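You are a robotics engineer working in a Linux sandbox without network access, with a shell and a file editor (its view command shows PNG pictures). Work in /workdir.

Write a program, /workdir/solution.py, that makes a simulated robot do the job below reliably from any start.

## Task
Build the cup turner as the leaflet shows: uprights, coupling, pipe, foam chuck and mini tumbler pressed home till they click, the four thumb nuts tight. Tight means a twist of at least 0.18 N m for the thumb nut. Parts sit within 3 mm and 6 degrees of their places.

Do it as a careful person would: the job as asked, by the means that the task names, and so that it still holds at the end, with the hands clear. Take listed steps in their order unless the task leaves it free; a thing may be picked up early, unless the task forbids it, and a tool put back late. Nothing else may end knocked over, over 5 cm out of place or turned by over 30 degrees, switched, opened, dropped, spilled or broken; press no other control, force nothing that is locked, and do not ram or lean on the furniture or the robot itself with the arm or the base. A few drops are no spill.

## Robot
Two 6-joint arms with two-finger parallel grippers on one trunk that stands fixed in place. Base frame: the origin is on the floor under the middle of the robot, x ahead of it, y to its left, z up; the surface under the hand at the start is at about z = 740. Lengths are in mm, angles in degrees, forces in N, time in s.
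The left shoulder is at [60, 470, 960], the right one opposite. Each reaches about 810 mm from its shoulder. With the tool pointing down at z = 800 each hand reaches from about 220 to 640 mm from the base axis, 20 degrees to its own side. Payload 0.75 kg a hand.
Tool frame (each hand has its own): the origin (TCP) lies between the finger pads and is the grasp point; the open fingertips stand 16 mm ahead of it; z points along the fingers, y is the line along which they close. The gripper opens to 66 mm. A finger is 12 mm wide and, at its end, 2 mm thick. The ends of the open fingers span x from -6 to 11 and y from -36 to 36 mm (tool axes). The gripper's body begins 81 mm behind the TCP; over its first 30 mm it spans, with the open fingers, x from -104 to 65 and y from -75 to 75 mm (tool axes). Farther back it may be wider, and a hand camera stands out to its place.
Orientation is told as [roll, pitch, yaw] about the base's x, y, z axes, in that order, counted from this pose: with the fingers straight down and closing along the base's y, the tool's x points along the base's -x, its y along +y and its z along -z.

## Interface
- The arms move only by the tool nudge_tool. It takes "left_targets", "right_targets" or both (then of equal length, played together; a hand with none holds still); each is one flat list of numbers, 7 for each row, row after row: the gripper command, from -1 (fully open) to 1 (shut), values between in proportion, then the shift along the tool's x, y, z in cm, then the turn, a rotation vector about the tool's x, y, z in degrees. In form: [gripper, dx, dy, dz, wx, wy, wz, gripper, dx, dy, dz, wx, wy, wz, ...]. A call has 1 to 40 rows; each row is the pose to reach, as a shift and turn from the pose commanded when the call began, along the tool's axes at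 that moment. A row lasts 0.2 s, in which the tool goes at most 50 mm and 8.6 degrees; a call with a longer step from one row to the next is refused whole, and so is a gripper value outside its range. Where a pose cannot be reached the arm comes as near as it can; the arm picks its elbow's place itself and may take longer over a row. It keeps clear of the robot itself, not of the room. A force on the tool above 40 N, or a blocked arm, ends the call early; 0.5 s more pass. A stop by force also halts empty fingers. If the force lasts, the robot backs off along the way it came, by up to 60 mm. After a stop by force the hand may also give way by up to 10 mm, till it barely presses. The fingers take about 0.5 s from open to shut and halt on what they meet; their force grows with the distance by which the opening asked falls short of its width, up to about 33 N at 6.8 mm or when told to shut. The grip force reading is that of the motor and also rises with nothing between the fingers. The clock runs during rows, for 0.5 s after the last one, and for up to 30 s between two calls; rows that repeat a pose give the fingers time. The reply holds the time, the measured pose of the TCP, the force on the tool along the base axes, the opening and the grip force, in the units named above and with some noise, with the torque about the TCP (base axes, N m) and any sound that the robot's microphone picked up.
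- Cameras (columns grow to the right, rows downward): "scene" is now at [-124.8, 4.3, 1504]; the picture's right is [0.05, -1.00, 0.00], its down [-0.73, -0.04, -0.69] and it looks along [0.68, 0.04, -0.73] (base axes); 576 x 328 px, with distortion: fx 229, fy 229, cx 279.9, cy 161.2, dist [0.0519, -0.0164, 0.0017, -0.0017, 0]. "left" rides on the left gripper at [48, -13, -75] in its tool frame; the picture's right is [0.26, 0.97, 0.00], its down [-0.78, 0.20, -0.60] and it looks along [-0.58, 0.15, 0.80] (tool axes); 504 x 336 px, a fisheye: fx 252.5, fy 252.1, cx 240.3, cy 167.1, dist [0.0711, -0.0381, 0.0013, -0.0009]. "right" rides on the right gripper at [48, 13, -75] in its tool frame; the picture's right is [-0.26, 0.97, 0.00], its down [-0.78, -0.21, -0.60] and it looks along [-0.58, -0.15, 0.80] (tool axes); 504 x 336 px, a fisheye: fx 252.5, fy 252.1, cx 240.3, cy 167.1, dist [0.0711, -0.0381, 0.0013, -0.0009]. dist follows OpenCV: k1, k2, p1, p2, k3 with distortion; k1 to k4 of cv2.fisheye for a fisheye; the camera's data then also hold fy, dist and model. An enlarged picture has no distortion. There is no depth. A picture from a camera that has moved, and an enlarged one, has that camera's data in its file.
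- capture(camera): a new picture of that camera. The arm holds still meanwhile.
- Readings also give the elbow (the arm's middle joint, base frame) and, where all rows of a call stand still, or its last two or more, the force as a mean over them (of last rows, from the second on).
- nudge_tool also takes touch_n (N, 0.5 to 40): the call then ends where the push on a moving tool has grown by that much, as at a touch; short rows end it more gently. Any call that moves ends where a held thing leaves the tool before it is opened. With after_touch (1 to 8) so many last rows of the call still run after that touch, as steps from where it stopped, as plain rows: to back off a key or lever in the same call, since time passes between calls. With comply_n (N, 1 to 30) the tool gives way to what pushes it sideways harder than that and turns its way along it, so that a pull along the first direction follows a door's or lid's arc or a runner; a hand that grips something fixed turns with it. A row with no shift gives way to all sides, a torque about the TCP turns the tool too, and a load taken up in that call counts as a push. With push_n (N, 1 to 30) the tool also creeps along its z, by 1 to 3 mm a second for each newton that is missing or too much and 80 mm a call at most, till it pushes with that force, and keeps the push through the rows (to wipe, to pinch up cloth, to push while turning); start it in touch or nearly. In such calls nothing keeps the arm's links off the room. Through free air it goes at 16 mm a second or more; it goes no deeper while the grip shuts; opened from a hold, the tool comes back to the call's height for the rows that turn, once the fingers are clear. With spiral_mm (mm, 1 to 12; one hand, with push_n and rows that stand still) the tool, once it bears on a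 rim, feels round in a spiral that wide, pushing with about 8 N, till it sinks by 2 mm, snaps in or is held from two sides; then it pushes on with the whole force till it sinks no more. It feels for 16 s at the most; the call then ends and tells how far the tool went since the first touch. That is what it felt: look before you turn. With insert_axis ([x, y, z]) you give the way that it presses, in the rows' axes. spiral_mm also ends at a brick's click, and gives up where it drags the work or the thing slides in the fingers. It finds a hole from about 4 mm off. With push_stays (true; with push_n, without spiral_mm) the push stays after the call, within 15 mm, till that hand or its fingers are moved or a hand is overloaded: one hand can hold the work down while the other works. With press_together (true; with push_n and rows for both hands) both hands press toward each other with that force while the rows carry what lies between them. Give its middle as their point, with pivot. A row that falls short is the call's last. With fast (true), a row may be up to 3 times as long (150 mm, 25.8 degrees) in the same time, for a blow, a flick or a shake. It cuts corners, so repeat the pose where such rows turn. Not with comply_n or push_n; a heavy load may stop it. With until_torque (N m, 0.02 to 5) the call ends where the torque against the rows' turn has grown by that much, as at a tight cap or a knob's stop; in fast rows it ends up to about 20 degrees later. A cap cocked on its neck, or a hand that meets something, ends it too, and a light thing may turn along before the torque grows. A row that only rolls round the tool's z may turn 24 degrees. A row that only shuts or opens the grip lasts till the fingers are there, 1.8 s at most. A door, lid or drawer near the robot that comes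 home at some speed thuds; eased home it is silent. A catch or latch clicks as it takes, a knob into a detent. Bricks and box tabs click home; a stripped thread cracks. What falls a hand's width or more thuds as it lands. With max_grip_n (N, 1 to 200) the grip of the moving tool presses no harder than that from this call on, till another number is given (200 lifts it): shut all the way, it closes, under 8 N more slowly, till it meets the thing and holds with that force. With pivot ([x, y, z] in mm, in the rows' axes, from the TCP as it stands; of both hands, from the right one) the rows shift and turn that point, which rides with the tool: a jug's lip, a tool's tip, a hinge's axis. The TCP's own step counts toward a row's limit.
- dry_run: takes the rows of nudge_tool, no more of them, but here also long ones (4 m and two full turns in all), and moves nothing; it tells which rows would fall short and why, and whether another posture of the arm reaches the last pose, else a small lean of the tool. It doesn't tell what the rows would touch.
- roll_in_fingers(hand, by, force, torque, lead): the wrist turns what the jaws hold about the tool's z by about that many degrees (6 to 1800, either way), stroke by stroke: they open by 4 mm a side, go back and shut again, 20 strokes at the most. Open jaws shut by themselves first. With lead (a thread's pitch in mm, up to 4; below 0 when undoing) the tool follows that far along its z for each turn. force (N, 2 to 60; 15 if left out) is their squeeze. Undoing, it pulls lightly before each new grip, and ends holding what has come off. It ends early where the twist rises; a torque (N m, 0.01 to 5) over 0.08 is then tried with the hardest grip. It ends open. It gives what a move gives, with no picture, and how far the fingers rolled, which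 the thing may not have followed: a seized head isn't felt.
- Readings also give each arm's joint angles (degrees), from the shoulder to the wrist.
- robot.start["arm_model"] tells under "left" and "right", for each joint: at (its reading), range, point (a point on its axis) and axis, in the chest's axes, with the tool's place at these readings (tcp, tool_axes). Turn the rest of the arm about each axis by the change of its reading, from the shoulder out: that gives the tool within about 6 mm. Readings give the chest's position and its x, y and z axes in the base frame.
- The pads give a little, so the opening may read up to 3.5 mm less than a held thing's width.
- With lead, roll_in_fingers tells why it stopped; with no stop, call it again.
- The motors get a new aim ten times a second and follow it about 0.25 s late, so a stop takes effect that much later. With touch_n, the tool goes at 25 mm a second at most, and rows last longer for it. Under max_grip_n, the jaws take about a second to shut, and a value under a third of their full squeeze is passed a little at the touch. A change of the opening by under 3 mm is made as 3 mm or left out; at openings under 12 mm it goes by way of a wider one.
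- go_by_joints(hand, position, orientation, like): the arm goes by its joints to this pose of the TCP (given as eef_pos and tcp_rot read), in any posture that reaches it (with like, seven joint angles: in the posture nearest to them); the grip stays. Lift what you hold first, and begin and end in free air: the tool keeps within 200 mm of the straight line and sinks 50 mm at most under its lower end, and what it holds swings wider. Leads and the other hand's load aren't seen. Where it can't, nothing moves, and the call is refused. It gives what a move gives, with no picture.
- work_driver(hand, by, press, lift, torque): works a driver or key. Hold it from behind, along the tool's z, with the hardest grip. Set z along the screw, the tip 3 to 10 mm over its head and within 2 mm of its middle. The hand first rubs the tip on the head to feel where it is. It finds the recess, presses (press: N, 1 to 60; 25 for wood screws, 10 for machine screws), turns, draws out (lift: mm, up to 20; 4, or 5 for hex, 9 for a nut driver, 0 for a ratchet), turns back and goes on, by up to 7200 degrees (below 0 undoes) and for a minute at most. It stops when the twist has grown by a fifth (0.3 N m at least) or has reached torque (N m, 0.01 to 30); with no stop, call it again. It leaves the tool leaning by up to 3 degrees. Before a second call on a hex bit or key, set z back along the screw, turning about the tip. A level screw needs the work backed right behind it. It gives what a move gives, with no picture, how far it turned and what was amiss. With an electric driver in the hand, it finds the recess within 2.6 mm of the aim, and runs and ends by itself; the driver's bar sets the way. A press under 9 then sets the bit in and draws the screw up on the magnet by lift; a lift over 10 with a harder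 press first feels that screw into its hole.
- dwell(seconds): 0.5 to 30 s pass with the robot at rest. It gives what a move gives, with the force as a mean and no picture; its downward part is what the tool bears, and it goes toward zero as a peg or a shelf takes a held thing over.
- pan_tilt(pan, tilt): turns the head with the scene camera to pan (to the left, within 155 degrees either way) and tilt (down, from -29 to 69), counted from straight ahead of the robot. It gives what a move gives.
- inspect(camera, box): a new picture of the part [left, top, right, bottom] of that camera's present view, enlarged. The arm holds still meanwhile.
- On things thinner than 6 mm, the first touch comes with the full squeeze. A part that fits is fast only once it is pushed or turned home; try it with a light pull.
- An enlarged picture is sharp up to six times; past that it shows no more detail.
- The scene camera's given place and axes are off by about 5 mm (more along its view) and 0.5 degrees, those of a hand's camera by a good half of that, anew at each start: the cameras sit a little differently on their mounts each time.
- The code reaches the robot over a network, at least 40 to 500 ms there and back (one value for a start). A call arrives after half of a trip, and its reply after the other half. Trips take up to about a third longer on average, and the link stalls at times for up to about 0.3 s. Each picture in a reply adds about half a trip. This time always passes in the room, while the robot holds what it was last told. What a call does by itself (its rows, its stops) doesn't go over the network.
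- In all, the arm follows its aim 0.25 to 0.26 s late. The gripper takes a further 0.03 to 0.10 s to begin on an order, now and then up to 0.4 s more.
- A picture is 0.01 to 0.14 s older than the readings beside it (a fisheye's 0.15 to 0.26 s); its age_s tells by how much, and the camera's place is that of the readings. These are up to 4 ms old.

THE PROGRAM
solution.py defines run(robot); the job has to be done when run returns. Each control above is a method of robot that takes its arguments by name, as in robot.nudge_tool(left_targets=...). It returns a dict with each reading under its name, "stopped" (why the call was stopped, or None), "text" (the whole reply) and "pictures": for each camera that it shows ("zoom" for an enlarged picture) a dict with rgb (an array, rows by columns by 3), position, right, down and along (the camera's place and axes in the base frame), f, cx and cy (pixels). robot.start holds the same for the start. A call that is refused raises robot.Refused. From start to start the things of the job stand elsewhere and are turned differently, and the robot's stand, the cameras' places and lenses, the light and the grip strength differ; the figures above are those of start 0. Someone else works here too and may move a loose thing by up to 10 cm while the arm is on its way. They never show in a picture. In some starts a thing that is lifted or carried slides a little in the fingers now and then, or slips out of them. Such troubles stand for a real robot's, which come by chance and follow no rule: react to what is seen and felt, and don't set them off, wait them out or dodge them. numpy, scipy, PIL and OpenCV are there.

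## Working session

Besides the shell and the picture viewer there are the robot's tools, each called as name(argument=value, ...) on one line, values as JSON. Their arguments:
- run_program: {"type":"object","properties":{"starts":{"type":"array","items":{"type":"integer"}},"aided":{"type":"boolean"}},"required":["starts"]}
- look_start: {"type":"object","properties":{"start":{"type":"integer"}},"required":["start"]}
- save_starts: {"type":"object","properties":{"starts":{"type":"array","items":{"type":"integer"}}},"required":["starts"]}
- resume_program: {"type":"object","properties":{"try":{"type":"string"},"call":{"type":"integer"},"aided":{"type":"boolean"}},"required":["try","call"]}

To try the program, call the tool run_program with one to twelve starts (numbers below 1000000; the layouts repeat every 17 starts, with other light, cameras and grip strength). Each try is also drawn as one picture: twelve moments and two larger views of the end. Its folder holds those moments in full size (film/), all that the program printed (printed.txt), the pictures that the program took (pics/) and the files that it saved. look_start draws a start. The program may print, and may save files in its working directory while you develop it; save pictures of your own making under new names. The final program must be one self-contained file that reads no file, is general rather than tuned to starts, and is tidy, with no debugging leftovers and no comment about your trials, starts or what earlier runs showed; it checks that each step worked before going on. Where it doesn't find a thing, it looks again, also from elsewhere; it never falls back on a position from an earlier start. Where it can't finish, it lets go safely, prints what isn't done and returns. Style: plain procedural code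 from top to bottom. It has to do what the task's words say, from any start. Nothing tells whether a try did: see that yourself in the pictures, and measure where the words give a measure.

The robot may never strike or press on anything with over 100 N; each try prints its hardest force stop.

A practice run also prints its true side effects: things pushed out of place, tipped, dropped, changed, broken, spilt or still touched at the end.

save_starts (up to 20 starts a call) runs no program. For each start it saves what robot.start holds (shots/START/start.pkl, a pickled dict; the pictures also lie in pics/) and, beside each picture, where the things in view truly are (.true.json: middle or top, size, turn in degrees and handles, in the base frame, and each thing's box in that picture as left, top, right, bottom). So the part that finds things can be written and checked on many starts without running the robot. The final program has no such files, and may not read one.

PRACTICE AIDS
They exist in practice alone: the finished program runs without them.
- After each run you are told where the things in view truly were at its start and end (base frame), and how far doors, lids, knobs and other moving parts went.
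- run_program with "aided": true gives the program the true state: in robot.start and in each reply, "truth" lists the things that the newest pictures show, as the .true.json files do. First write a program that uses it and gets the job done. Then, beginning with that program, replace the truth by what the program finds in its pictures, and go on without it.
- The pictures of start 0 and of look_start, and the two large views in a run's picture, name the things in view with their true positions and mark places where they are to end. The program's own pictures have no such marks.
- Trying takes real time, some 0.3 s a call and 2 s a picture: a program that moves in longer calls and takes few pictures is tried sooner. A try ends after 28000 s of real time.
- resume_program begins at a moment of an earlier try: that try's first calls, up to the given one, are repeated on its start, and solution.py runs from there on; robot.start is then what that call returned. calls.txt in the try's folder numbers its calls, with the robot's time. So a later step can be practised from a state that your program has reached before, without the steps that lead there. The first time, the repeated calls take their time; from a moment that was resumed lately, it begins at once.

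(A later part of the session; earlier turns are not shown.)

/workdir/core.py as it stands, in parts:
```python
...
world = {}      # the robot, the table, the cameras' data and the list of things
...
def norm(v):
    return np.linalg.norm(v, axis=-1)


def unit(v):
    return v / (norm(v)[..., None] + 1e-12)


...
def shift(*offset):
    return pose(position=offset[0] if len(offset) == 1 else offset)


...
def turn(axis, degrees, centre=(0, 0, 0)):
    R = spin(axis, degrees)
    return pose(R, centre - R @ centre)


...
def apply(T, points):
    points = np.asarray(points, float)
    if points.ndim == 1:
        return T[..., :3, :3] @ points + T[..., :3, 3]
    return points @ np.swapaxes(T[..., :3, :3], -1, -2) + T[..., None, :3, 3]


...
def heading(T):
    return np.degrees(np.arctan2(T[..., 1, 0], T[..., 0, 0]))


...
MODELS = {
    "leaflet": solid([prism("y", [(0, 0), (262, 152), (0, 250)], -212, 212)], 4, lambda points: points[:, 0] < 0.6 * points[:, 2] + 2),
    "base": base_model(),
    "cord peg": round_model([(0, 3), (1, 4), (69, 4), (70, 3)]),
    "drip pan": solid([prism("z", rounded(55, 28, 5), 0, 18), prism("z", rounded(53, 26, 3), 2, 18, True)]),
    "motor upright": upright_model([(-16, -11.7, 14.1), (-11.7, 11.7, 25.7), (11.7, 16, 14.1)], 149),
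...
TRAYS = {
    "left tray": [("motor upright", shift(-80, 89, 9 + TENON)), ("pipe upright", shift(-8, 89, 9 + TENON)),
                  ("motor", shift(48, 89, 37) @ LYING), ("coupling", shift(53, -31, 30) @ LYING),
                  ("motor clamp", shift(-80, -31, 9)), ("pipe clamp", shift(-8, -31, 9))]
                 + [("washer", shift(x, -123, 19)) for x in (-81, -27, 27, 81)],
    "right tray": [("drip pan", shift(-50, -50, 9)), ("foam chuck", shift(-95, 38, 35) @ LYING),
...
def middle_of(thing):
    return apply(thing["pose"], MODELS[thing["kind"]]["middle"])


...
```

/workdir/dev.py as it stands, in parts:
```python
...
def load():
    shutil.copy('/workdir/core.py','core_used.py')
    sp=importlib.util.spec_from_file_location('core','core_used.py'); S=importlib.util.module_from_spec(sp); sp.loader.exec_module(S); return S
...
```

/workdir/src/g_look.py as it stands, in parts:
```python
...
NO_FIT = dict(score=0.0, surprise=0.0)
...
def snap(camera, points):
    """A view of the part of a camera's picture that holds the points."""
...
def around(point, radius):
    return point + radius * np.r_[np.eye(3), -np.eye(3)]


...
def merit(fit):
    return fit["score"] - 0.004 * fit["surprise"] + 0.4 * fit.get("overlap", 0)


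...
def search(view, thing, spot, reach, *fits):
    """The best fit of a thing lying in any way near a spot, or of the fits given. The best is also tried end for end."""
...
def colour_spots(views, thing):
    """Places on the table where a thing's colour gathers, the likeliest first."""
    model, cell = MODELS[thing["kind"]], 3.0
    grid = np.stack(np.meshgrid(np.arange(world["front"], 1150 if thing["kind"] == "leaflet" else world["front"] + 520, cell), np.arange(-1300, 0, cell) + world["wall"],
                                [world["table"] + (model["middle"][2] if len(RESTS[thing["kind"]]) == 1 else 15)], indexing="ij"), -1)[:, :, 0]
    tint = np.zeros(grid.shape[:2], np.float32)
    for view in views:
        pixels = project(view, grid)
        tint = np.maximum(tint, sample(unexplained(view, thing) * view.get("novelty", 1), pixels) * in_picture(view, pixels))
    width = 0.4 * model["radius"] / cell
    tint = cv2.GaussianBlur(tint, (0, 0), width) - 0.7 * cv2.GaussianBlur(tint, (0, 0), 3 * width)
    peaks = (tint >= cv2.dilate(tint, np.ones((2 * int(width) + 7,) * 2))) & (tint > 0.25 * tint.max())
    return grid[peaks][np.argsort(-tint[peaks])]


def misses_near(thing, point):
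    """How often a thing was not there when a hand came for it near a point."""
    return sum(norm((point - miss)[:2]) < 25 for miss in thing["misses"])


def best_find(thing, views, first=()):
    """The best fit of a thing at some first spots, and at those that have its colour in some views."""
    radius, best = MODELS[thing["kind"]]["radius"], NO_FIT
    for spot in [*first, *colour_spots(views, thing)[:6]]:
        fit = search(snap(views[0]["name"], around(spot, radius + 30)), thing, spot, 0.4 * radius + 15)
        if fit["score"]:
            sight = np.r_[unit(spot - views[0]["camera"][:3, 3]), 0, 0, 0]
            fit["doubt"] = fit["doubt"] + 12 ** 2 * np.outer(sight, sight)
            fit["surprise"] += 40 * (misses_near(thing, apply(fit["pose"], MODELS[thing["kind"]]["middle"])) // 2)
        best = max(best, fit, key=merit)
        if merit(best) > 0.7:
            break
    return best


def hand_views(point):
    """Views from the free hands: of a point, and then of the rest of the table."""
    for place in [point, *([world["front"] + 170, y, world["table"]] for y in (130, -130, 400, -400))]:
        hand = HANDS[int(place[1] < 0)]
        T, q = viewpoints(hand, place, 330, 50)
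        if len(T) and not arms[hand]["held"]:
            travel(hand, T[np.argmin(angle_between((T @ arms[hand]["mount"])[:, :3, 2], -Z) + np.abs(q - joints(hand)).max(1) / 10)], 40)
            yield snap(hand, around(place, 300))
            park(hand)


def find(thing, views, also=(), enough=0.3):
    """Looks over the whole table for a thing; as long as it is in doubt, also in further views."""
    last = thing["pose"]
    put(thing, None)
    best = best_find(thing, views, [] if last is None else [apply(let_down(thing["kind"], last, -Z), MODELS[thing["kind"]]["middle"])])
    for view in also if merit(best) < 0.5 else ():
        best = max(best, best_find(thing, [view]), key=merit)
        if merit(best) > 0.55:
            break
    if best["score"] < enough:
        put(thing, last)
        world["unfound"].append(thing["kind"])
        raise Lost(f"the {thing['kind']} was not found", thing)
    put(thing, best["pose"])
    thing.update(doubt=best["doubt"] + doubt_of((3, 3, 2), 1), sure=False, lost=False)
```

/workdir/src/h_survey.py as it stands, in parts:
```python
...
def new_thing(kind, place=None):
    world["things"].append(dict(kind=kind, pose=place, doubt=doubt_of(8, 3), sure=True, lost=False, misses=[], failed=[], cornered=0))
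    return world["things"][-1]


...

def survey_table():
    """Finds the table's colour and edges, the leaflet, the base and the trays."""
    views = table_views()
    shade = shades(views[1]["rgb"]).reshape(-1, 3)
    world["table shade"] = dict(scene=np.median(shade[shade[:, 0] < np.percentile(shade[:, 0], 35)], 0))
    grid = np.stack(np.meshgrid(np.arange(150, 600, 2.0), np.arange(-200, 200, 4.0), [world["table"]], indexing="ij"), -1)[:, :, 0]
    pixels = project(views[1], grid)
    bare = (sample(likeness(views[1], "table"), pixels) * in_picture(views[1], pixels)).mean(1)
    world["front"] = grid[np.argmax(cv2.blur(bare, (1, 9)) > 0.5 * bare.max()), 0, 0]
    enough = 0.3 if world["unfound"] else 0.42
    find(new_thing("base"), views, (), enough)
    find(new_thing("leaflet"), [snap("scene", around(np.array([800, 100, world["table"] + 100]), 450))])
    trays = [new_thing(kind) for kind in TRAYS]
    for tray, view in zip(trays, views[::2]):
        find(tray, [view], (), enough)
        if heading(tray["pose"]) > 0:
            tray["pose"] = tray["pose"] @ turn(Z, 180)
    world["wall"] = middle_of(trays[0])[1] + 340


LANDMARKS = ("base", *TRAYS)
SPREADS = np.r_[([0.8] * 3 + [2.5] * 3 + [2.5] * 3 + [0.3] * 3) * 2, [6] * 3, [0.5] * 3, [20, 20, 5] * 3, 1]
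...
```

```bash
cd /workdir; python - <<'E'
import pickle,glob,numpy as np,sys,os
sys.path.insert(0,'/workdir'); import core as S
seen={}
for run in sorted(glob.glob('runs/0[34]*_start*')):
    if not os.path.exists(run+'/state_0.pkl'): continue
    s=int(run.split('start')[1]); w=pickle.load(open(run+'/state_0.pkl','rb'))[0]
    th={t['kind']:t['pose'] for t in w['things'][:4]}
    if 'leaflet' not in th or th['leaflet'] is None: continue
    seen.setdefault(s%17,[]).append('%3d f%3.0f '%(s,w['front'])+' | '.join('%s %4.0f %4.0f %4.0f'%(k[:5],T[0,3]-w['front'],T[1,3],S.heading(T)) for k,T in th.items()))
for k in sorted(seen):
    for l in seen[k][-2:]: print('%2d'%k,l)
E
grep -n "leaflet" src/*.py | cut -c1-170
```

```text
 0  17 f238 base  244   74 -114 | leafl  411  180   -6 | left   191  417  -89 | right  215 -265  -95
 1 103 f244 base  211   58   15 | leafl  437  126   -6 | left   200  411  -90 | right  193 -254  -86
 2  19 f250 base  204   70   14 | leafl  417   49   -2 | left   181  402  -86 | right  192 -253  -90
 2 138 f246 base  208   69   14 | leafl  420   46   -4 | left   186  402  -86 | right  144 -246  -90
 4  38 f296 base  242   -1  103 | leafl  401   57    7 | left   198  321  -90 | right  207 -367 -100
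 5  22 f346 base  182  118  -91 | leafl  429  213   12 | left   200  458  -91 | right  197 -200  -94
 5 107 f354 base  172  118  -91 | leafl  434  214   11 | left   190  457  -91 | right  188 -201  -94
 7  58 f340 base  183   -9   62 | leafl  443   51   -4 | left   205  304  -90 | right  199 -357  -91
 7 109 f348 base  175   -9   62 | leafl  438  -17   -5 | left   199  304  -91 | right  191 -358  -91
 8  25 f296 base  186   58 -150 | leafl  419   28   -3 | left   197  410  -90 | right  210 -259  -89
 8  42 f290 base  192   57 -151 | leafl  433   29   -3 | left   203  408  -90 | right  215 -259  -89
 9  43 f252 base  230   93  -15 | leafl  435   55   -1 | left   193  362  -90 | right  222 -300  -94
 9  60 f260 base  223   92  -15 | leafl  434   81   -0 | left   187  363  -90 | right  167 -344   -4
10  44 f256 base  213   57  163 | leafl  450   46   -0 | left   192  410  -90 | right  194 -249  -90
10 129 f258 base  211   58  163 | leafl  435   35    0 | left   189  410  -90 | right  192 -249  -90
11  45 f354 base  222  136  147 | leafl  449   15    2 | left   191  458  -90 | right  198 -230 -105
12 131 f290 base  215   40 -119 | leafl  422   29   -4 | left   203  357  -86 | right  211 -316  -99
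12 165 f288 base  216   40 -119 | leafl  420   33   -4 | left   204  357  -86 | right  213 -317  -99
13  47 f408 base  181  187  148 | leafl  439  225    9 | left   186  461  -90 | right  191 -209  -89
13  64 f390 base  199  187  148 | leafl  427  217    8 | left   205  462  -90 | right  209 -207  -89
14 133 f300 base  259 -114  -91 | leafl  381   38   -2 | left   197  256  -90 | right  205 -423  -93
14 150 f296 base  263 -114  -91 | leafl  384   29   -3 | left   201  254  -90 | right  208 -423  -93
15  49 f242 base  210   60  146 | leafl  430  123    2 | left   205  409  -89 | right  238 -253  -89
16 152 f298 base  156  -11 -110 | leafl  760  -49   12 | left   195  313  -85 | right  202 -352  -90
src/a_head.py:1:"""Builds the cup turner in the order of its leaflet.
src/c_parts.py:54:    "leaflet": solid([prism("y", [(0, 0), (262, 152), (0, 250)], -212, 212)], 4, lambda points: points[:, 0] < 0.6 * points[:, 2] + 2),
src/c_parts.py:83:    **dict.fromkeys(("leaflet", "base", "left tray", "right tray", "washer"), [UPRIGHT]),
src/c_parts.py:112:FACING = {"leaflet": 0, "left tray": -90, "right tray": -90}
src/g_look.py:8:    "leaflet": ((*PLAIN, 0.3), (0.06, 0.06, 0.15)), "base": ((0.2, -0.15, 0.12), (0.1, 0.13, 0.3)),
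src/g_look.py:145:    supports = [thing for thing in standing_things() if kind not in ("base", "leaflet", *TRAYS)]
src/g_look.py:214:    grid = np.stack(np.meshgrid(np.arange(world["front"], 1150 if thing["kind"] == "leaflet" else world["front"] + 520, cell), np.arange(-1300, 0, cell)
src/h_survey.py:32:    """Finds the table's colour and edges, the leaflet, the base and the trays."""
src/h_survey.py:42:    find(new_thing("leaflet"), [snap("scene", around(np.array([800, 100, world["table"] + 100]), 450))])
src/k_base.py:20:    fixed = [thing for thing in things if thing["kind"] in ("leaflet", *TRAYS)]
```

```bash
cd /workdir; python - <<'E'
import sys; sys.path.insert(0,'/tmp'); from ed import *
cut('src/g_look.py','def best_find(','def hand_views(','''def best_find(thing, views, first=()):
    """The best fit of a thing at some first spots, and at those that have its colour in some views.
    A doubtful fit far from its spot may be cut off by the picture's rim, so it gets a picture of its own."""
    radius, best = MODELS[thing["kind"]]["radius"], NO_FIT
    for spot in [*first, *colour_spots(views, thing)[:6]]:
        for _ in range(2):
            fit = search(snap(views[0]["name"], around(spot, radius + 30)), thing, spot, 0.4 * radius + 15)
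            if not fit["score"]:
                break
            aimed, spot = spot, apply(fit["pose"], MODELS[thing["kind"]]["middle"])
            sight = np.r_[unit(spot - views[0]["camera"][:3, 3]), 0, 0, 0]
            fit.update(doubt=fit["doubt"] + 12 ** 2 * np.outer(sight, sight), surprise=fit["surprise"] + 40 * (misses_near(thing, spot) // 2))
            best = max(best, fit, key=merit)
            if merit(best) > 0.7:
                return best
            if norm(spot - aimed) < 45:
                break
    return best


''')
sub('src/g_look.py','''    grid = np.stack(np.meshgrid(np.arange(world["front"], 1150 if thing["kind"] == "leaflet" else world["front"] + 520, cell), np.arange(-1300, 0, cell) + world["wall"],
''','''    grid = np.stack(np.meshgrid(np.arange(0, 620 if thing["kind"] == "leaflet" else 520, cell) + world["front"], np.arange(-1300, 0, cell) + world["wall"],
''')
sub('src/g_look.py','def find(thing, views, also=(), enough=0.3):','def find(thing, views, also=(), enough=0):')
sub('src/g_look.py','''    if best["score"] < enough:''','''    if best["score"] < 0.3 or merit(best) < enough:''')
cut('src/h_survey.py','    enough = 0.3 if world','LANDMARKS = (','''    enough = 0 if world["unfound"] else 0.5
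    find(new_thing("base"), views, (), enough)
    trays = [new_thing(kind) for kind in TRAYS]
    for tray, view in zip(trays, views[::2]):
        find(tray, [view], (), enough)
        if heading(tray["pose"]) > 0:
            tray["pose"] = tray["pose"] @ turn(Z, 180)
    world["wall"] = middle_of(trays[0])[1] + 340
    leaflet = new_thing("leaflet", shift(world["front"] + 420, np.mean([middle_of(tray)[1] for tray in trays]), world["table"]))
    find(leaflet, [snap("scene", around(middle_of(leaflet), 450))], (), enough)


''')
E
./build.sh; sed -i "s/w\['things'\]\[:4\]/w['things'][:4]/" /tmp/sh.py; (python /tmp/sh.py '048_*' > /tmp/o1.txt &  python /tmp/sh.py '04[13]_*' '03[67]_*' > /tmp/o2.txt; wait); cat /tmp/o[12].txt
```

```text
048_103 base n1 0.77/0.67 e3 | left  n1 0.60/0.58 e6 | right n1 0.61/0.43 e3 | leafl n1 0.98/0.49 e4 @441,-5 7s
048_107 base n1 0.84/0.56 e15 | left  n1 0.60/0.59 e13 | right n1 0.63/0.46 e12 | leafl n1 0.99/0.58 e6 @431,11 4s
048_109 base n1 0.80/0.39 e13 | left  n4 0.43/0.45 e14 | right n1 0.59/0.32 e14 | leafl n1 0.99/0.36 e8 @436,-6 10s
048_114 base n1 0.81/0.49 e9 | left  n2 0.45/0.53 e15 | right n2 0.53/0.42 e14 | leafl n1 0.82/0.38 e48 @431,-5 7s
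048_129 base n1 0.77/0.33 e12 | left  n1 0.49/0.51 e13 | right n2 0.50/0.21 e15 | leafl n1 0.94/0.26 e1 @435,-0 6s
048_131 base n1 0.83/0.47 e12 | left  n1 0.57/0.61 e12 | right n1 0.59/0.47 e14 | leafl n1 0.98/0.52 e0 @422,-4 6s
048_133 base n1 0.80/0.58 e12 | left  n1 0.36/0.75 e10 | right n1 0.57/0.45 e14 | leafl n1 0.98/0.54 e0 @381,-2 4s
048_138 base n1 0.81/0.27 e6 | left  n1 0.65/0.29 e6 | right n1 0.51/0.22 e53 | leafl n1 0.97/0.26 e1 @423,-3 4s
048_150 base n1 0.80/0.59 e4 | left  n1 0.33/0.72 e1 | right n1 0.56/0.44 e6 | leafl n1 0.96/0.55 e0 @384,-3 4s
048_152 base n1 0.85/0.40 e2 | left  n1 0.59/0.46 e2 | right n1 0.58/0.43 e7 | leafl n1 0.99/0.41 e344 @418,11 4s
048_165 base n1 0.85/0.52 e12 | left  n1 0.58/0.54 e11 | right n1 0.55/0.33 e14 | leafl n1 0.99/0.38 e0 @420,-4 4s
048_60 base n3 0.62/0.14 e13 | left  n4 0.53/0.34 e9 | right n2 0.55/0.28 e50 | leafl n1 0.83/0.13 e39 @428,-1 11s
036_17 base n1 0.72/0.38 e9 | left  n1 0.56/0.39 e7 | right n1 0.62/0.37 e13 | leafl n1 0.93/0.27 e0 @409,-6 8s
036_25 base n1 0.79/0.71 e11 | left  n1 0.39/0.65 e11 | right n1 0.62/0.46 e15 | leafl n1 0.98/0.49 e7 @417,-4 5s
036_26 base n1 0.84/0.59 e9 | left  n1 0.61/0.61 e6 | right n1 0.62/0.33 e13 | leafl n1 0.99/0.40 e0 @432,-1 4s
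036_31 base n1 0.84/0.54 e3 | left  n1 0.37/0.72 e4 | right n1 0.60/0.41 e5 | leafl n1 0.99/0.54 e0 @381,-3 5s
037_41 base n1 0.82/0.57 e18 | left  n2 0.45/0.61 e21 | right n1 0.54/0.46 e21 | leafl n1 0.98/0.53 e16 @433,-6 6s
037_42 base n1 0.80/0.48 e14 | left  n1 0.36/0.53 e9 | right n1 0.55/0.38 e18 | leafl n1 0.98/0.35 e17 @417,-4 4s
037_43 base n1 0.77/0.60 e7 | left  n1 0.56/0.63 e8 | right n1 0.67/0.51 e4 | leafl n1 0.93/0.46 e0 @435,-1 4s
037_47 base n3 0.82/0.44 e9 | left  n1 0.51/0.52 e11 | right n1 0.58/0.47 e15 | leafl n1 0.97/0.37 e18 @420,9 7s
041_44 base n1 0.79/0.65 e7 | left  n1 0.47/0.61 e9 | right n1 0.55/0.41 e10 | leafl n1 0.98/0.45 e15 @436,-0 4s
041_45 base n3 0.86/0.54 e8 | left  n1 0.61/0.55 e9 | right n1 0.62/0.45 e7 | leafl n1 0.99/0.47 e17 @433,2 12s
041_46 base n1 0.85/0.53 e4 | left  n1 0.61/0.61 e4 | right n1 0.60/0.45 e4 | leafl n1 0.98/0.42 e35 @421,-4 8s
041_49 base n1 0.82/0.69 e9 | left  n1 0.68/0.60 e7 | right n1 0.60/0.49 e13 | leafl n1 0.98/0.57 e1 @431,3 4s
043_58 base n1 0.82/0.60 e11 | left  n1 0.45/0.62 e17 | right n1 0.58/0.47 e11 | leafl n1 0.97/0.56 e35 @433,-5 5s
043_64 base n1 0.84/0.65 e4 | left  n1 0.58/0.59 e4 | right n1 0.63/0.45 e10 | leafl n1 0.99/0.54 e5 @427,8 4s
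043_65 base n1 0.80/0.67 e13 | left  n1 0.37/0.73 e10 | right n1 0.60/0.41 e16 | leafl n1 0.97/0.36 e2 @385,-3 6s
```

```bash
cd /workdir; python - <<'E'
import sys; sys.path.insert(0,'/tmp'); from ed import *
sub('src/g_look.py','def find(thing, views, also=(), enough=0):','def find(thing, views, also=(), convincing=lambda fit: fit["score"] >= 0.3):')
sub('src/g_look.py','''    if best["score"] < 0.3 or merit(best) < enough:''','''    if not convincing(best):''')
sub('src/h_survey.py','''    enough = 0 if world["unfound"] else 0.5
    find(new_thing("base"), views, (), enough)
''','''    find(new_thing("base"), views, (), plain_to_see)
''')
sub('src/h_survey.py','find(tray, [view], (), enough)','find(tray, [view], (), plain_to_see)')
sub('src/h_survey.py','450))], (), enough)','450))], (), plain_to_see)')
sub('src/h_survey.py','def survey_table():','''def plain_to_see(fit):
    """What a large thing's fit must be worth; after a search in vain, less will do."""
    return merit(fit) > 0.5 - 0.06 * len(world["unfound"])


def survey_table():''')
E
./build.sh; python /tmp/sh.py '048_start1[35]*'; cat src/m_run.py; cat tools/mk.sh; cat dev.py
```

```text
048_131 base n1 0.83/0.47 e12 | left  n1 0.57/0.61 e12 | right n1 0.59/0.47 e14 | leafl n1 0.98/0.52 e0 @422,-4 6s
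048_133 base n1 0.80/0.58 e12 | left  n1 0.36/0.75 e10 | right n1 0.57/0.45 e14 | leafl n1 0.98/0.54 e0 @381,-2 5s
048_138 base n1 0.81/0.27 e6 | left  n1 0.65/0.29 e6 | right n1 0.51/0.22 e53 | leafl n1 0.97/0.26 e1 @423,-3 4s
048_150 base n1 0.80/0.59 e4 | left  n1 0.33/0.72 e1 | right n1 0.56/0.44 e6 | leafl n1 0.96/0.55 e0 @384,-3 7s
048_152 base n1 0.85/0.40 e2 | left  n1 0.59/0.46 e2 | right n1 0.58/0.43 e7 | leafl n1 0.99/0.41 e344 @418,11 6s


# ---------------------------------------------------------------- the job

def new_seat(kind, place, depth, way=DOWNWARD, click=False, play=0.7, short=0.8, lean=0.0, beside=0.0):
    """Where a part goes on the base. It goes in along a way for some depth, with some play, and is let go a little short.
    A lean holds its far end up meanwhile. What may catch on its way down comes down beside the mouth."""
    return dict(kind=kind, place=place, depth=depth, way=way, click=click, play=play, short=short, lean=lean, beside=beside, shunned=[])


def clamped(x, clamp, height, stud):
    """The seats of a clamp, its washers and its nuts."""
    return ([new_seat(clamp, shift(x, 0, AXIS_Z), stud)]
            + [new_seat("washer", shift(x, s * STUD_Y, AXIS_Z + height), stud - height, short=4) for s in SIDES]
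            + [new_seat("thumb nut", shift(x, s * STUD_Y, AXIS_Z + height + 3), stud - height - 3, short=6, beside=8) for s in SIDES])


SEATS = [
    *[new_seat("cord peg", shift(PEG_X, s * PEG_Y, 6.7), BASE_TOP - 6.7) for s in SIDES],
    new_seat("drip pan", shift(PAN_X, 0, BASE_TOP), 4, play=1),
    new_seat("motor upright", shift(MOTOR_X, 0, BASE_TOP), TENON, click=True),
    new_seat("pipe upright", shift(PIPE_X, 0, BASE_TOP), TENON, click=True),
    new_seat("motor", shift(MOTOR_X - 11, 0, AXIS_Z) @ LYING, 25),
    *clamped(MOTOR_X, "motor clamp", 36, 53),
    new_seat("coupling", shift(-107, 0, AXIS_Z - 0.7) @ LYING, 13, ENDWISE, True),
    new_seat("pipe", shift(-87, 0, AXIS_Z - 0.7) @ LYING, 13, ENDWISE, True, lean=2),
    *clamped(PIPE_X, "pipe clamp", 22, 39),
    new_seat("foam chuck", shift(68.5, 0, AXIS_Z) @ LYING, 30, ENDWISE, True, 1),
    new_seat("tumbler", shift(35.5, 0, AXIS_Z) @ LYING, 77, ENDWISE, True, 1),
]


def survey():
    world["things"].clear()
    survey_table()
    calibrate()
    survey_parts()


def draw_back(hand):
    """Takes the strain off an arm. Unless it has a part in its fingers, it lets go and leaves what it is close to."""
    arm = arms[hand]
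    stay(hand, relaxed=True)
    if arm["held"] and arm["held"]["kind"] != "base":
        with contextlib.suppress(Lost):
            check_hold(hand)
            return
    if arm["held"] or arm["opening"] > max(33 * (1 - arm["grip"]) + 1.5, 4):
        let_go(hand)
    elif arm_gaps(hand, joints(hand)[None], arm["opening"], standing_things()).min() < 8:
        glide(hand, tool_pose(hand) @ shift(0, 0, -25), 60)


def regroup():
    """After a setback: frees the hands and looks for what is lost."""
    for hand in HANDS:
        with contextlib.suppress(Setback):
            draw_back(hand)
    if any(thing["lost"] for thing in world["things"]) or not any(arm["held"] for arm in arms.values()):
        for hand in HANDS:
            park(hand)
    if any(thing["lost"] for thing in world["things"]) and len(world["table shade"]) > 2:
        for kind in TRAYS:
            check_tray(the(kind))
        find_lost()


def persist(step, *arguments, tries=8):
    for attempt in range(tries):
        try:
            if attempt:
                regroup()
            return step(*arguments)
        except Setback as setback:
            print(f"Setback: {setback}.")
    raise Setback(f"it failed {tries} times")


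def next_step(seats):
    """Fills the first of the seats. A place of the base from which that proves out of reach is shunned from then on."""
    thing = spare(seats[0])
    if "seat" not in thing and (seats[0]["shunned"] or not holder_of(thing)):
        move_base(seats)
    try:
        mount(seats[0])
    except OutOfReach:
        seats[0]["shunned"].append(the("base")["pose"][:2, 3])
        raise


def run(robot):
    undone = list(SEATS)
    try:
        wake(robot)
        persist(survey, tries=4)
        while undone:
            persist(next_step, undone)
            undone.pop(0)
    except (Setback, robot.Refused) as reason:
        print(f"Giving up, as {reason}.")
    for step, hand in itertools.product((draw_back, put_away, park), HANDS):
        with contextlib.suppress(Setback, robot.Refused):
            step(hand)
    if undone or clicks_owed() > 0:
        print("Not done:", ", ".join(seat["kind"] for seat in undone) or "a push fit has not clicked")
    else:
        print("The cup turner is built.")
#!/bin/sh
# mk.sh 'args of drive' : writes a dev solution.py
cd /workdir; ./build.sh; cat > solution.py <<F
import sys; sys.path.insert(0,'/workdir'); import dev
def run(robot):
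    S=dev.load(); dev.watch(S); dev.trace(S); dev.drive(S,dev.Spy(robot),$1)
F
"""development helpers: logging of pictures and fits"""
import os; os.environ['OMP_NUM_THREADS']=os.environ['OPENBLAS_NUM_THREADS']='1'
import sys,time,pickle,importlib.util,shutil; sys.path[:0]=['/workdir/tools']
import numpy as np,cv2,viz
cv2.setNumThreads(1); np.set_printoptions(suppress=True,linewidth=170,precision=1)
def load():
    shutil.copy('/workdir/core.py','core_used.py')
    sp=importlib.util.spec_from_file_location('core','core_used.py'); S=importlib.util.module_from_spec(sp); sp.loader.exec_module(S); return S
LOG=open('log.txt','w',buffering=1) if '/runs/' in os.getcwd() and not os.path.exists('log.txt') else sys.stdout; T0=time.time(); st=dict(calls=0,t=0,n=0,truth={},last=None)
def log(*a): print(f"[{st['calls']} {st['t']:.0f}s]",*a,file=LOG)
class Spy:
    def __init__(s,r): s.r=r; s.start=r.start; s.Refused=r.Refused
    def __getattr__(s,n):
        def f(**k):
            t=time.time(); r=getattr(s.r,n)(**k); st['real_'+n]=st.get('real_'+n,0)+time.time()-t; st['n_'+n]=st.get('n_'+n,0)+1; st['calls']+=1; st['t']=r.get('t',st['t']) or st['t']
            if 'truth' in r and n in('capture','inspect'): st['truth']=r['truth']
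            if n not in('capture','inspect'):
                st['last']=r
                extra=[l for l in r['text'].split('\n') if l and not l.startswith(('t:','left_','right_','chest','head','left joints allow','right joints allow','stops so far'))]
                if extra or r['stopped']: log('  >>',n,r['stopped'],extra,*([(h,r[h+'_eef_pos'],r[h+'_force'],r[h+'_gripper_width']) for h in ('left','right') if h+'_targets' in k] if r['stopped'] else ()))
                if st['t']>st.get('cap',2700): raise RuntimeError('time cap')
            return r
        return f
def show(S,view,items,label):
    st['n']+=1; os.makedirs('ov',exist_ok=True)
    cv2.imwrite(f"ov/{st['n']:03d}.jpg",viz.overlay(S,view,items,1,f"{st['n']} {label}"),[1,92])
def name(S,m): return next((k for k,v in S.MODELS.items() if v is m),'group')
def pack(S,m):
    if m is S.PALM: return 'PALM'
    if 'members' in m: return [(pack(S,c),T) for c,T in m['members']]
    return next(([k] for k,v in S.MODELS.items() if v is m),None) and name(S,m) or [f is m for f in S.FINGERS].index(True)
def unpack(S,p): return S.PALM if p=='PALM' else S.group([(unpack(S,c),T) for c,T in p]) if isinstance(p,list) else S.MODELS[p] if isinstance(p,str) else S.FINGERS[p]
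def truth_of(kind):
    key={'washer':'thick washer','motor':'gear motor','coupling':'brass coupling','pipe':'turner pipe','base':'turner base','group':'turner base','tumbler':'mini tumbler'}.get(kind,kind)
    return [(t['centre'],t.get('yaw'),t.get('tilt')) for t in st['truth'] or [] if t['name']==key]
def watch(S,keep=True):
    fn,se=S.fit_near,S.search
    def dump(view,**k):
        if keep: pickle.dump(dict(pic=dict(rgb=view['raw'],f=view['f'],cx=view['centre'][0],cy=view['centre'][1]),camera=view['camera'],name=view['name'],tools={h:(S.tool_pose(h),S.arms[h]['opening']) for h in S.HANDS},**k),open(f"ov/{st['n']:03d}.pkl",'wb'))
    pr=S.prepare; S.prepare=lambda p,c:dict(pr(p,c),raw=p['rgb'])
    def fit_near(views,m,T,d):
        t0=time.process_time(); f=fn(views,m,T,d); e=S.step_between(T,f['pose'],m['middle']); nm=name(S,m)
        if nm=='group': nm=name(S,m['members'][0][0]).replace('group','fingers')+'+'
        tr=truth_of(nm); mid=S.apply(f['pose'],m['middle'])
        extra=('TRUE',min(tr,key=lambda t:S.norm(mid-t[0])),mid) if tr and 'members' not in m else ()
        for view in views:
            l=f"{nm} {view['name']} sc {f['score']:.2f} su {f['surprise']:.0f}"
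            show(S,view,[(m,f['pose'])],l+f"\n{e}"); dump(view,model=pack(S,m),T=T,doubt=d,fit=f,covers=[(pack(S,c),P,fr) for c,P,fr in view['covers']])
        log(f"  #{st['n']}",nm,'+'.join(v['name'] for v in views),f"sc {f['score']:.2f} su {f['surprise']:.0f}",e,*extra,'%.1fs'%(time.process_time()-t0)); return f
    def search(view,th,spot,reach,*fits):
        t=time.process_time(); f=se(view,th,spot,reach,*fits); m=S.model_of(th); l=f"search {th['kind']} {view['name']} sc {f['score']:.2f} su {f['surprise']:.0f} ov {f.get('overlap',0):.2f}"
        show(S,view,[(m,f['pose'])] if 'pose' in f else [],l); log(f"  #{st['n']}",l,*( (S.apply(f['pose'],m['middle']),'up',f['pose'][2,:3].round(2).tolist()) if 'pose' in f else ()),'%.1fs'%(time.process_time()-t))
        dump(view,kind=th['kind'],index=[t is th for t in S.world['things']].index(True),spot=spot,reach=reach,fit=f,world={k:v for k,v in S.world.items() if k not in('robot','lenses')},arms=S.arms); return f
    S.fit_near,S.search=fit_near,search
def replay(S,fn):
    d=pickle.load(open(fn,'rb')); d['view']=dict(S.prepare(d['pic'],d['camera']),name=d['name'])
    if 'model' in d: d['model']=unpack(S,d['model']); d['view']['covers']=[(unpack(S,c),P,fr) for c,P,fr in d['covers']]
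    return d
def save(S,tag):
    w={k:v for k,v in S.world.items() if k!='robot'}; pickle.dump((w,S.arms,st['calls']),open(f'state_{tag}.pkl','wb')); log('SAVED',tag,'real %.0f cpu %.0f'%(time.time()-T0,time.process_time()),{k:round(v) for k,v in st.items() if k[:5]=='real_' or k[:2]=='n_'})
def restore(S,robot,fn):
    w,a,st['calls']=pickle.load(open(fn,'rb')); S.world.update({'unfound':[],**w},robot=robot); S.arms.update(a)
def use(S,g): g.update({k:v for k,v in vars(S).items() if not k.startswith('__')})
def note(S,h,tag,*a):
    A=S.arms[h]; r=st['last']; log(tag,'tcp',S.tool_pose(h)[:3,3],'F',A['force'],'M',np.round(r[h+'_wrist_torque'],2).tolist(),'w',A['opening'],'g',A['squeeze'],*a)
def trace(S):
    pl,se,tr=S.plan,S.settle,S.travel
    def plan(th,seat):
        t=time.process_time(); r=pl(th,seat); h,g,p,T=r
        log('PLAN',th['kind'],h,'w',g['width'],'firm' if g['firm'] else '','seat' if p is seat else 'air' if 'divide' in p else 'stop' if 'cost' in p else 'here','tcp',T[:3,3],'z',T[:3,2].round(2).tolist(),'x',T[:3,0].round(2).tolist(),'%.1fs'%(time.process_time()-t)); return r
    def settle(h,T,p,*a):
        n=st['calls']; se(h,T,p,*a); log('  settle',st['calls']-n,S.step_between(T,S.tool_pose(h),p))
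    S.plan,S.settle=plan,settle
    def wrap(n,after):
        f=getattr(S,n)
        def g(*a,**k):
            r=f(*a,**k); after(r,*a); return r
        setattr(S,n,g)
    wrap('set_opening',lambda r,h,w:w==0 and note(S,h,'  shut'))
    wrap('work_in',lambda r,h,*a:note(S,h,'  work_in left %.1f'%r))
    def pushed(r,h,path,lead,force,hp):
        log('  push n%d f%.0f'%(len(path),S.norm(force)),'miss',S.step_between(S.arm_poses(h,path[-1])[0],S.tool_pose(h),lead),'tcp',S.tool_pose(h)[:3,3],'F',S.arms[h]['force'],*(('help',S.tool_pose(hp)[:3,3],S.arms[hp]['force']) if hp else ()))
    wrap('push_through',pushed)
    wrap('roll',lambda r,h,by,w,*a:w==0 and log('  roll %.0f'%by,r,'j5 %.1f dq %.1f twist %.2f w %.1f'%(S.arms[h]['read'][5],(S.arms[h]['read']-S.arms[h]['aim'])[5],S.arms[h]['twist'],S.arms[h]['opening']),S.tool_pose(h)[:3,3]))
    wrap('regrip',lambda r,h,z:log('  regrip z %.1f want %.1f'%(S.tool_pose(h)[2,3],z)))
    wrap('back_out',lambda r,h,*a:note(S,h,'  back_out'))
    wrap('fit_held',lambda r,h,v:log('  held seen',r,S.to_vector(S.arms[h]['held']['in hand']@S.arms[h]['held']['grip']['tool'])))
    wrap('hold_down',lambda r,h,*a:note(S,h,'  hold_down'))
    wrap('look_in_seat',lambda r,th,seat:log('  look_in_seat',r['sits'],'%.2f'%r['score'],S.to_vector(S.inverse(S.seated(th,seat))@r['pose'])))
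    wrap('press_home',lambda r,seat:log('  press_home',seat['kind'],'owed',S.clicks_owed()))
    wrap('set_aside',lambda r,p:log('  set_aside',p['kind'],S.middle_of(p)))
    wrap('calibrate',lambda r:log('calibrated',{h:S.arms[h]['offsets'].round(1).tolist() for h in S.HANDS},'table %.1f front %.0f'%(S.world['table'],S.world['front'])))
    wrap('survey_parts',lambda r:log('surveyed',*['\n     %s %s up %s%s'%(t['kind'],S.middle_of(t).round(),t['pose'][2,:3].round(1),' LOST'*bool(t['lost'])) for t in S.world['things'] if t['pose'] is not None]))
    S.print=lambda *a:(log('PRINT',*a),print(f"[{st['calls']} {st['t']:.0f}s]",*a))
    wrap('station',lambda r,*a:log('station',r[:3,3],'base',S.the('base')['pose'][:3,3],round(S.heading(S.the('base')['pose']))))

def drive(S,robot,first=0,last=20,skip=True,state=None):
    """the program's run(), with saved states; a seat that fails is skipped"""
    import traceback
    try:
        if state: restore(S,robot,state); relink(S)
        else: S.wake(robot); S.persist(S.survey,tries=2); save(S,0)
        for k in range(first,last):
            log('=== SEAT',k,S.SEATS[k]['kind'])
            try: S.persist(S.next_step,S.SEATS[k:],tries=4)
            except S.Setback as e:
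                S.print('FAILED seat',k,S.SEATS[k]['kind'],e)
                if not skip or k in (3,4,5,11,12): break
                for step in (S.draw_back,S.put_away):
                    for h in S.HANDS:
                        with S.contextlib.suppress(S.Setback): step(h)
            save(S,k+1)
        for step in (S.draw_back,S.put_away,S.park):
            for h in S.HANDS: step(h)
    except Exception: S.print(traceback.format_exc())
    print('END',st['calls'],st['t'],'owed',S.clicks_owed(),'real %.0f cpu %.0f'%(time.time()-T0,time.process_time()))
def relink(S):
    for t in S.world['things']:
        if 'seat' in t: t['seat']=next(s for s in S.SEATS if s['kind']==t['seat']['kind'] and np.allclose(s['place'],t['seat']['place'],atol=3))
```

```bash
cd /workdir; cat src/j_handle.py src/k_base.py
```

```text
# ---------------------------------------------------------------- handling things

SOFT_GRIPS = {"foam chuck": 36.0}       # the opening to ask for, where the full squeeze would flatten a thing


def level(T):
    return shift(*T[:2, 3], world["table"]) @ turn(Z, heading(T))


def missed(thing, how="is not where it was"):
    thing["misses"].append(middle_of(thing))
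    return Lost(f"the {thing['kind']} {how}", thing)


def fit_base(view, doubt=2.0):
    """The pose of the base, with all that is on it, as a view shows it. Where it was found again, a poorer fit will do."""
    base, fits = the("base"), []
    for spread in (doubt, 4 * doubt):
        fits.append(fit_near([aimed_at(view, base, *mounted())], model_of(base), level(base["pose"]),
                             doubt_of((spread, spread, 1.5), (0.4, 0.4, spread / 2.5))))
        if fits[-1]["score"] > 0.42:
            break
    best = fits[-1] if merit(fits[-1]) > merit(fits[0]) + 0.06 else fits[0]
    if best["score"] < (0.25 if misses_near(base, middle_of(base)) or best["surprise"] < 4 and best is fits[0] else 0.4):
        raise missed(base)
    return best["pose"]


def look_at(hand, thing):
    """Tells from the hand's camera how a loose thing lies."""
    model, middle = MODELS[thing["kind"]], middle_of(thing)
    if thing["kind"] == "base":
        put(thing, fit_base(snap(hand, around(apply(tool_pose(hand), (STANDOFF + 25) * Z), 100)), 3))
        return
    reach = 8 + reach_of(thing["doubt"])
    view = snap(hand, outline_of(model, thing["pose"], reach))
    fit = fit_near([aimed_at(view, thing)], model, thing["pose"], thing["doubt"] + doubt_of((2.5, 2.5, 1.0), 1))
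    if "stopover" not in thing and (fit["score"] < 0.45 or not thing["sure"]):
        fit = search(view, thing, middle, reach + 2, dict(fit, surprise=fit["surprise"] - 12 * (thing["sure"] or thing["kind"] != "thumb nut")))
    if fit["score"] < (0.24 if misses_near(thing, middle) or "stopover" in thing else 0.33):
        raise missed(thing)
    thing.update(pose=fit["pose"], doubt=fit["doubt"], sure=fit["pose"][:3, 2] @ thing["pose"][:3, 2] > 0)


def held_outline(hand):
    """Points that bound the held thing, with room for a swing about the pads."""
    thing = arms[hand]["held"]
    return outline_of(MODELS[thing["kind"]], thing["pose"], 6 + 0.3 * norm(middle_of(thing) - apply(tool_pose(hand), TIP)))


def fit_held(hand, views):
    """Tells how the held thing sits in the fingers, and whether it was seen there at all.
    It is taken to have slid or swung only if that explains the views much better."""
    thing, tool, best = arms[hand]["held"], tool_pose(hand), dict(score=0.2)
    model, pads, views = MODELS[thing["kind"]], apply(tool, TIP - 4 * Z), [aimed_at(view, thing) for view in views]
    stages = [(0, 1, 0, 1), (0, 4, 0.1, 0.6), (0, 9, 0.15, 0.4)] + [(s * angle, 4, 0.15, 0.36) for angle in (25, 50, 75) for s in SIDES]
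    for angle, slip, gain, enough in stages:
        if best["score"] < enough:
            guess = turn(tool[:3, 1], angle, pads) @ thing["pose"]
            swing = np.r_[np.radians(np.cross(tool[:3, 1], apply(guess, model["middle"]) - pads)), tool[:3, 1]]
            fit = fit_near(views, model, guess, doubt_of((1.2 * slip, 0.3, 1.2 * slip), (0.8, 0.3, 0.8), tool) + np.outer(swing, swing) * (2 * slip) ** 2)
            best = fit if fit["score"] > best["score"] + gain else best
    if "pose" in best:
        thing.update({"pose": best["pose"], "in hand": inverse(tool) @ best["pose"]})
    return best["score"] > 0.3


def has_slid(thing, taken):
    return norm(step_between(taken, thing["in hand"], MODELS[thing["kind"]]["middle"]) * [1, 1, 1, 0.6, 0.6, 0.6]) > 5


def holds(hand, kind, grip):
    """Whether the shut fingers stand as far apart as the grip should keep them. On a soft thing they first close till they feel it."""
    arm = arms[hand]
    while kind in SOFT_GRIPS and arm["squeeze"] < 2 and arm["grip"] < 0.1:
        set_opening(hand, 33 * (1 - arm["grip"]) - 3.2)
    return grip["width"] / 2 < arm["opening"] < grip["width"] + 4 and arm["squeeze"] > 1.2


def check_hold(hand):
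    thing = arms[hand]["held"]
    if not holds(hand, thing["kind"], thing["grip"]):
        arms[hand]["held"] = None
        thing.pop("stopover", None)
        raise Lost(f"the {thing['kind']} slipped out", thing)


def withdraw(hand):
    glide(hand, tool_pose(hand) @ shift(0, 0, -STANDOFF), 80)


def let_go(hand):
    """Opens the fingers a little and draws them back."""
    arms[hand]["held"] = None
    set_opening(hand, max(arms[hand]["gripped"], arms[hand]["opening"]) + 10)
    withdraw(hand)


def take(hand, thing, grip, tool, way_out):
    """Looks at a thing from just before a grip and takes it. Where it lies other than thought, it is only looked at."""
    G = inverse(thing["pose"]) @ tool
    arms[hand]["grip"] = 1 - open_width(grip) / 33
    travel(hand, tool @ shift(0, 0, -STANDOFF))
    look_at(hand, thing)
    tools = thing["pose"] @ symmetries(thing["kind"]) @ G
    steps = np.array([step_between(tool, T, np.zeros(3)) for T in tools])
    best = np.argmin(norm(steps))
    if norm(steps[best, :3]) > 12 or norm(steps[best, 3:]) > 14:
        return
    tool = tools[best]
    try:
        settle(hand, tool @ shift(0, 0, -18), TIP, tool[:3, 2], 1.5, 3)
        glide(hand, tool, 50)
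        settle(hand, tool, TIP, tool[:3, 2], 1.0, 1.0)
    except Setback as setback:
        thing["failed"].append(tool)
        raise missed(thing, f"was not reached, as {setback}") from setback
    miss = to_vector(inverse(tool_pose(hand)) @ tool)
    set_opening(hand, SOFT_GRIPS.get(thing["kind"], 0))
    if not holds(hand, thing["kind"], grip):
        thing["failed"].append(tool)
        set_opening(hand, open_width(grip))
        glide(hand, tool @ shift(0, 0, -STANDOFF))
        raise missed(thing, "was missed by the fingers")
    thing.update({"grip": grip, "in hand": from_vector(miss * [1, 0, 1, 0, 1, 0]) @ inverse(tool) @ thing["pose"]})
    arms[hand].update(held=thing, gripped=grip["width"])
    thing.pop("seat", None)
    if thing.pop("stopover", None):
        let_go(other(hand))
    elif way_out.any():
        glide(hand, shift(way_out) @ tool_pose(hand), 50)
        check_hold(hand)
    thing.pop("way out", None)
    if "swings" in grip:
        follow(hand, through([joints(hand), raised(hand, joints(hand), tool[2, 3] + 110)]), 50)
        check_hold(hand)
        fit_held(hand, [snap(hand, held_outline(hand))])


def set_down(hand, place, tool):
    """Brings the held thing to a stopover: holds it out for the other hand, or stands it on the ground.
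    If it has slid on the way, it stays in the hand."""
    thing = arms[hand]["held"]
    kind, taken = thing["kind"], thing["in hand"]
    travel(hand, shift(place["way out"]) @ tool)
    check_hold(hand)
    seen = fit_held(hand, [snap(hand, held_outline(hand))])
    if "divide" in place:
        thing.update(stopover=dict(place, pose=thing["pose"]), doubt=doubt_of(2, 1))
    elif not has_slid(thing, taken):
        tool = tool @ taken @ inverse(thing["in hand"])
        settle(hand, shift(4 * Z) @ tool, apply(thing["in hand"], MODELS[kind]["middle"]), Z, 1.5, 1.2)
        glide(hand, shift(-Z) @ tool, 20, False)
        let_go(hand)
        thing.update(pose=let_down(kind, thing["pose"], -Z), doubt=doubt_of((1.5, 1.5, 0.5), 3), sure=seen)


def put_away(hand):
    """Sets down what a hand holds, wherever there is room for it."""
    thing = arms[hand]["held"]
    if not thing:
        return
    for place in itertools.chain.from_iterable(stopovers(thing)):
        (cost,), (tool,) = grip_costs(hand, thing, [present_grip(thing)], place)
        if np.isfinite(cost) and "divide" not in place:
            thing.pop("stopover", None)
            set_down(hand, place, tool)
            if not arms[hand]["held"]:
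                return
    raise Setback(f"there is no place to put the {thing['kind']}")


def in_the_way(thing):
    """The loose part that keeps the hands from a thing, if there is one."""
    if any(arm["held"] for arm in arms.values()) or easiest_grip(thing):
        return None
    for part in standing_things(thing, the("base"), *mounted()):
        if part["kind"] in GRIPS and easiest_grip(part):
            place, part["pose"] = part["pose"], None
            freed, part["pose"] = easiest_grip(thing), place
            if freed:
                return part
    return None


def set_aside(part):
    hand, grip, tool = easiest_grip(part)
    make_room(hand)
    take(hand, part, grip, tool, 25 * Z)
    put_away(hand)


def bring(thing, seat):
    """Gets a thing into a hand with a grip that fits its seat; gives the hand and its pose at the seat."""
    for _ in range(14):
        if part := in_the_way(thing):
            set_aside(part)
            continue
        hand, grip, place, tool = plan(thing, seat)
        if "stopover" not in thing:
            make_room(hand)
        if place is seat:
            return hand, tool
        if arms[hand]["held"] is thing:
            set_down(hand, place, tool)
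        else:
            take(hand, thing, grip, tool, place["way out"])
    raise Setback(f"the {thing['kind']} could not be brought to its place")


def make_room(hand):
    if not arms[other(hand)]["held"]:
        park(other(hand))


# ---------------------------------------------------------------- moving the base to where both hands reach it

# Distances from a shoulder that are easy and just possible for fitting a part, and the cost of handing it over.
REACHES = {"thumb nut": (535, 570, 1), "washer": (550, 615, 20), "cord peg": (570, 720, 3), "pipe": (570, 700, 3)}
SLIDING_COST = 5.0
BASE_RIM = np.array([(x, y, 5.0) for x in np.linspace(-160, 160, 23) for y in np.linspace(-65, 65, 9) if abs(x) == 160 or abs(y) == 65])


def on_table(x, y, angle):
    x, y, angle = np.broadcast_arrays(x, y, angle)
    return pose(spin(Z, angle), np.stack([x, y, np.full(x.shape, world["table"])], -1))


def crowding(places):
    """How much the base would be in the way of other things at each of some places; loose parts matter less than the rest,
    but need room for the fingers. Its pan end had better not stand out over the table's edge."""
    things, rim = standing_things(the("base"), *mounted()), apply(places, BASE_RIM)
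    fixed = [thing for thing in things if thing["kind"] in ("leaflet", *TRAYS)]
    zones = ((4, 12, fixed), (1, 12, things), (0.3, 40, standing_things(the("base"), *mounted(), *fixed)))
    return (sum(weight * (room - gaps(rim, 0, some, room, False).min(-1)) for weight, room, some in zones)
            + np.maximum(TRUNK_FRONT - 5 - rim[..., 0].min(-1), 0) + 0.03 * np.maximum(world["front"] - apply(places, 160 * X)[..., 0], 0))


def reach_cost(seat, places):
    """How awkward a seat is to reach with the base at each of some places, for the hand beside the part's tray or the other one."""
    kind = seat["kind"]
    easy, farthest, handover = REACHES.get(kind, (560, 680, 20))
    costs = []
    for hand in HANDS:
        away = norm((apply(places @ seat["place"], MODELS[kind]["middle"] * (kind != "pipe" or hand == "right")) - SHOULDERS[hand])[:, :2])
        costs.append(7 * (np.maximum(away - easy, 0) / (farthest - easy)) ** 2 + 20 * (away > farthest)
                     + handover * all(kind != stocked for stocked, _ in TRAYS[hand + " tray"]))
    shunned = [20 * (norm(places[:, :2, 3] - spot) < 20) for spot in seat["shunned"]]
    return np.min(costs, 0) + np.sum(shunned, 0)


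def station(seats):
    """Where the base is best for the first of the seats still to fill, given that sliding it is an effort too.
    It stands across the robot, with its motor end on the left."""
    x, y = np.array(list(itertools.product(world["front"] + np.arange(62, 140, 8), np.arange(-200, 300, 6)))).T
    places = np.r_[[the("base")["pose"]], on_table(x, y, -90)]
    crowded = crowding(places)
    drawbacks = 0.1 * crowded + 20 * (crowded > 35)
    drawbacks[0] = min(drawbacks[0], 0.3) + 50 * (abs(wrapped(heading(places[0]) + 90)) > 8 or places[0, 0, 3] < world["front"] + 50)
    total = np.zeros(len(places))
    for seat in reversed(seats):
        total = reach_cost(seat, places) + drawbacks + 0.002 * places[:, 0, 3] + np.minimum(total, total.min() + SLIDING_COST)
    return places[np.argmin(total + SLIDING_COST * (np.arange(len(places)) > 0))]


def base_route(goal):
    """Places that lead the base to its goal: it slides, turns where there is room, and slides again."""
    start = the("base")["pose"]
    angle = wrapped(heading(goal) - heading(start))
    ends = np.array([[*start[:2, 3], heading(start)], [*goal[:2, 3], heading(start)]])
    routes = []
    for by in (angle, angle - 360 * np.sign(angle)):
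        last = ends[1] + [0, 0, by]
        routes.append([ends[0], last])
        for x, y in itertools.product(goal[0, 3] + np.arange(0, 151, 50), goal[1, 3] + np.arange(-90, 91, 30)):
            routes.append([ends[0], [x, y, ends[0, 2]], [x, y, last[2]], last])
    paths = [np.vstack([np.linspace(a, b, int(norm(np.subtract(b, a) * [1, 1, 2]) / 12) + 2) for a, b in itertools.pairwise(route)]) for route in routes]
    stretch = [np.maximum(np.min([norm(path[:, :2] - shoulder[:2]) for shoulder in SHOULDERS.values()], 0) - 510, 0) for path in paths]
    costs = [len(path) + crowding(on_table(*path.T)).sum() + beyond[1:] @ np.abs(np.diff(path[:, 2])) / 400 for path, beyond in zip(paths, stretch)]
    return on_table(*paths[np.argmin(costs)].T)


def base_grips():
    """Grips on the walls of the base's mortises, on the uprights that stand in it and on the clamps that are screwed to them."""
    nuts = sum(part["kind"] == "thumb nut" for part in mounted())
    fast = ["motor upright", "pipe upright"] + ["motor clamp", "pipe clamp"][:nuts // 2]
    return GRIPS["base"] + [dict(grip, tool=part["on base"] @ grip["tool"]) for part in mounted() if part["kind"] in fast
                            for grip in GRIPS[part["kind"]] if grip["firm"]]


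def reachable_count(hand, tools):
    """How many of the tool poses, from the first on, an arm can pass through in one go."""
    q = joints_for(hand, tools)
    fine = (joint_room(q) > 2) & np.r_[True, np.abs(np.diff(q, axis=0)).max(1) < 25]
    fine &= arm_gaps(hand, q, 40, standing_things(the("base"), *mounted()), None, 6).min(1) > 3
    return np.argmin(np.r_[fine, False])


def move_base(seats):
    """Brings the base to its station, grip by grip. While it is light it is carried, later it is slid."""
    base = the("base")
    lift = shift(0, 0, 15 if len(mounted()) < 4 else 2)
    if base["lost"]:
        raise Setback("the base was not found")
    for attempt in range(10):
        put(base, level(base["pose"]))
        goal = station(seats)
        if norm(step_between(base["pose"], goal, np.zeros(3)) * [1, 1, 1, 2, 2, 2]) < 7 + attempt:
            return
        for hand in HANDS:
            put_away(hand)
        route, grips, options = base_route(goal), base_grips(), []
        tools = np.array([grip["tool"] for grip in grips])
        for hand in HANDS:
            costs = tool_costs(hand, base["pose"] @ tools, grips, np.zeros(3), standing_things(base))
            options += [(cost + grip["cost"] - 30 * reachable_count(hand, lift @ route @ grip["tool"]) / len(route), hand, grip)
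                        for cost, grip in zip(costs, grips) if np.isfinite(cost)]
        if not options:
            return
        _, hand, grip = min(options, key=lambda option: option[0])
        make_room(hand)
        take(hand, base, grip, base["pose"] @ grip["tool"], np.zeros(3))
        if arms[hand]["held"]:
            tools = route @ inverse(base["in hand"])
            tools = tools[:max(reachable_count(hand, lift @ tools), 1)]
            glide(hand, lift @ tool_pose(hand), 40, False)
            follow(hand, np.vstack([joints(hand), joints_for(hand, lift @ tools[1:])]), 100, False)
            glide(hand, tools[-1], 30, False)
            let_go(hand)
            look_at(hand, base)
    raise Setback("the base could not be brought within reach")
```

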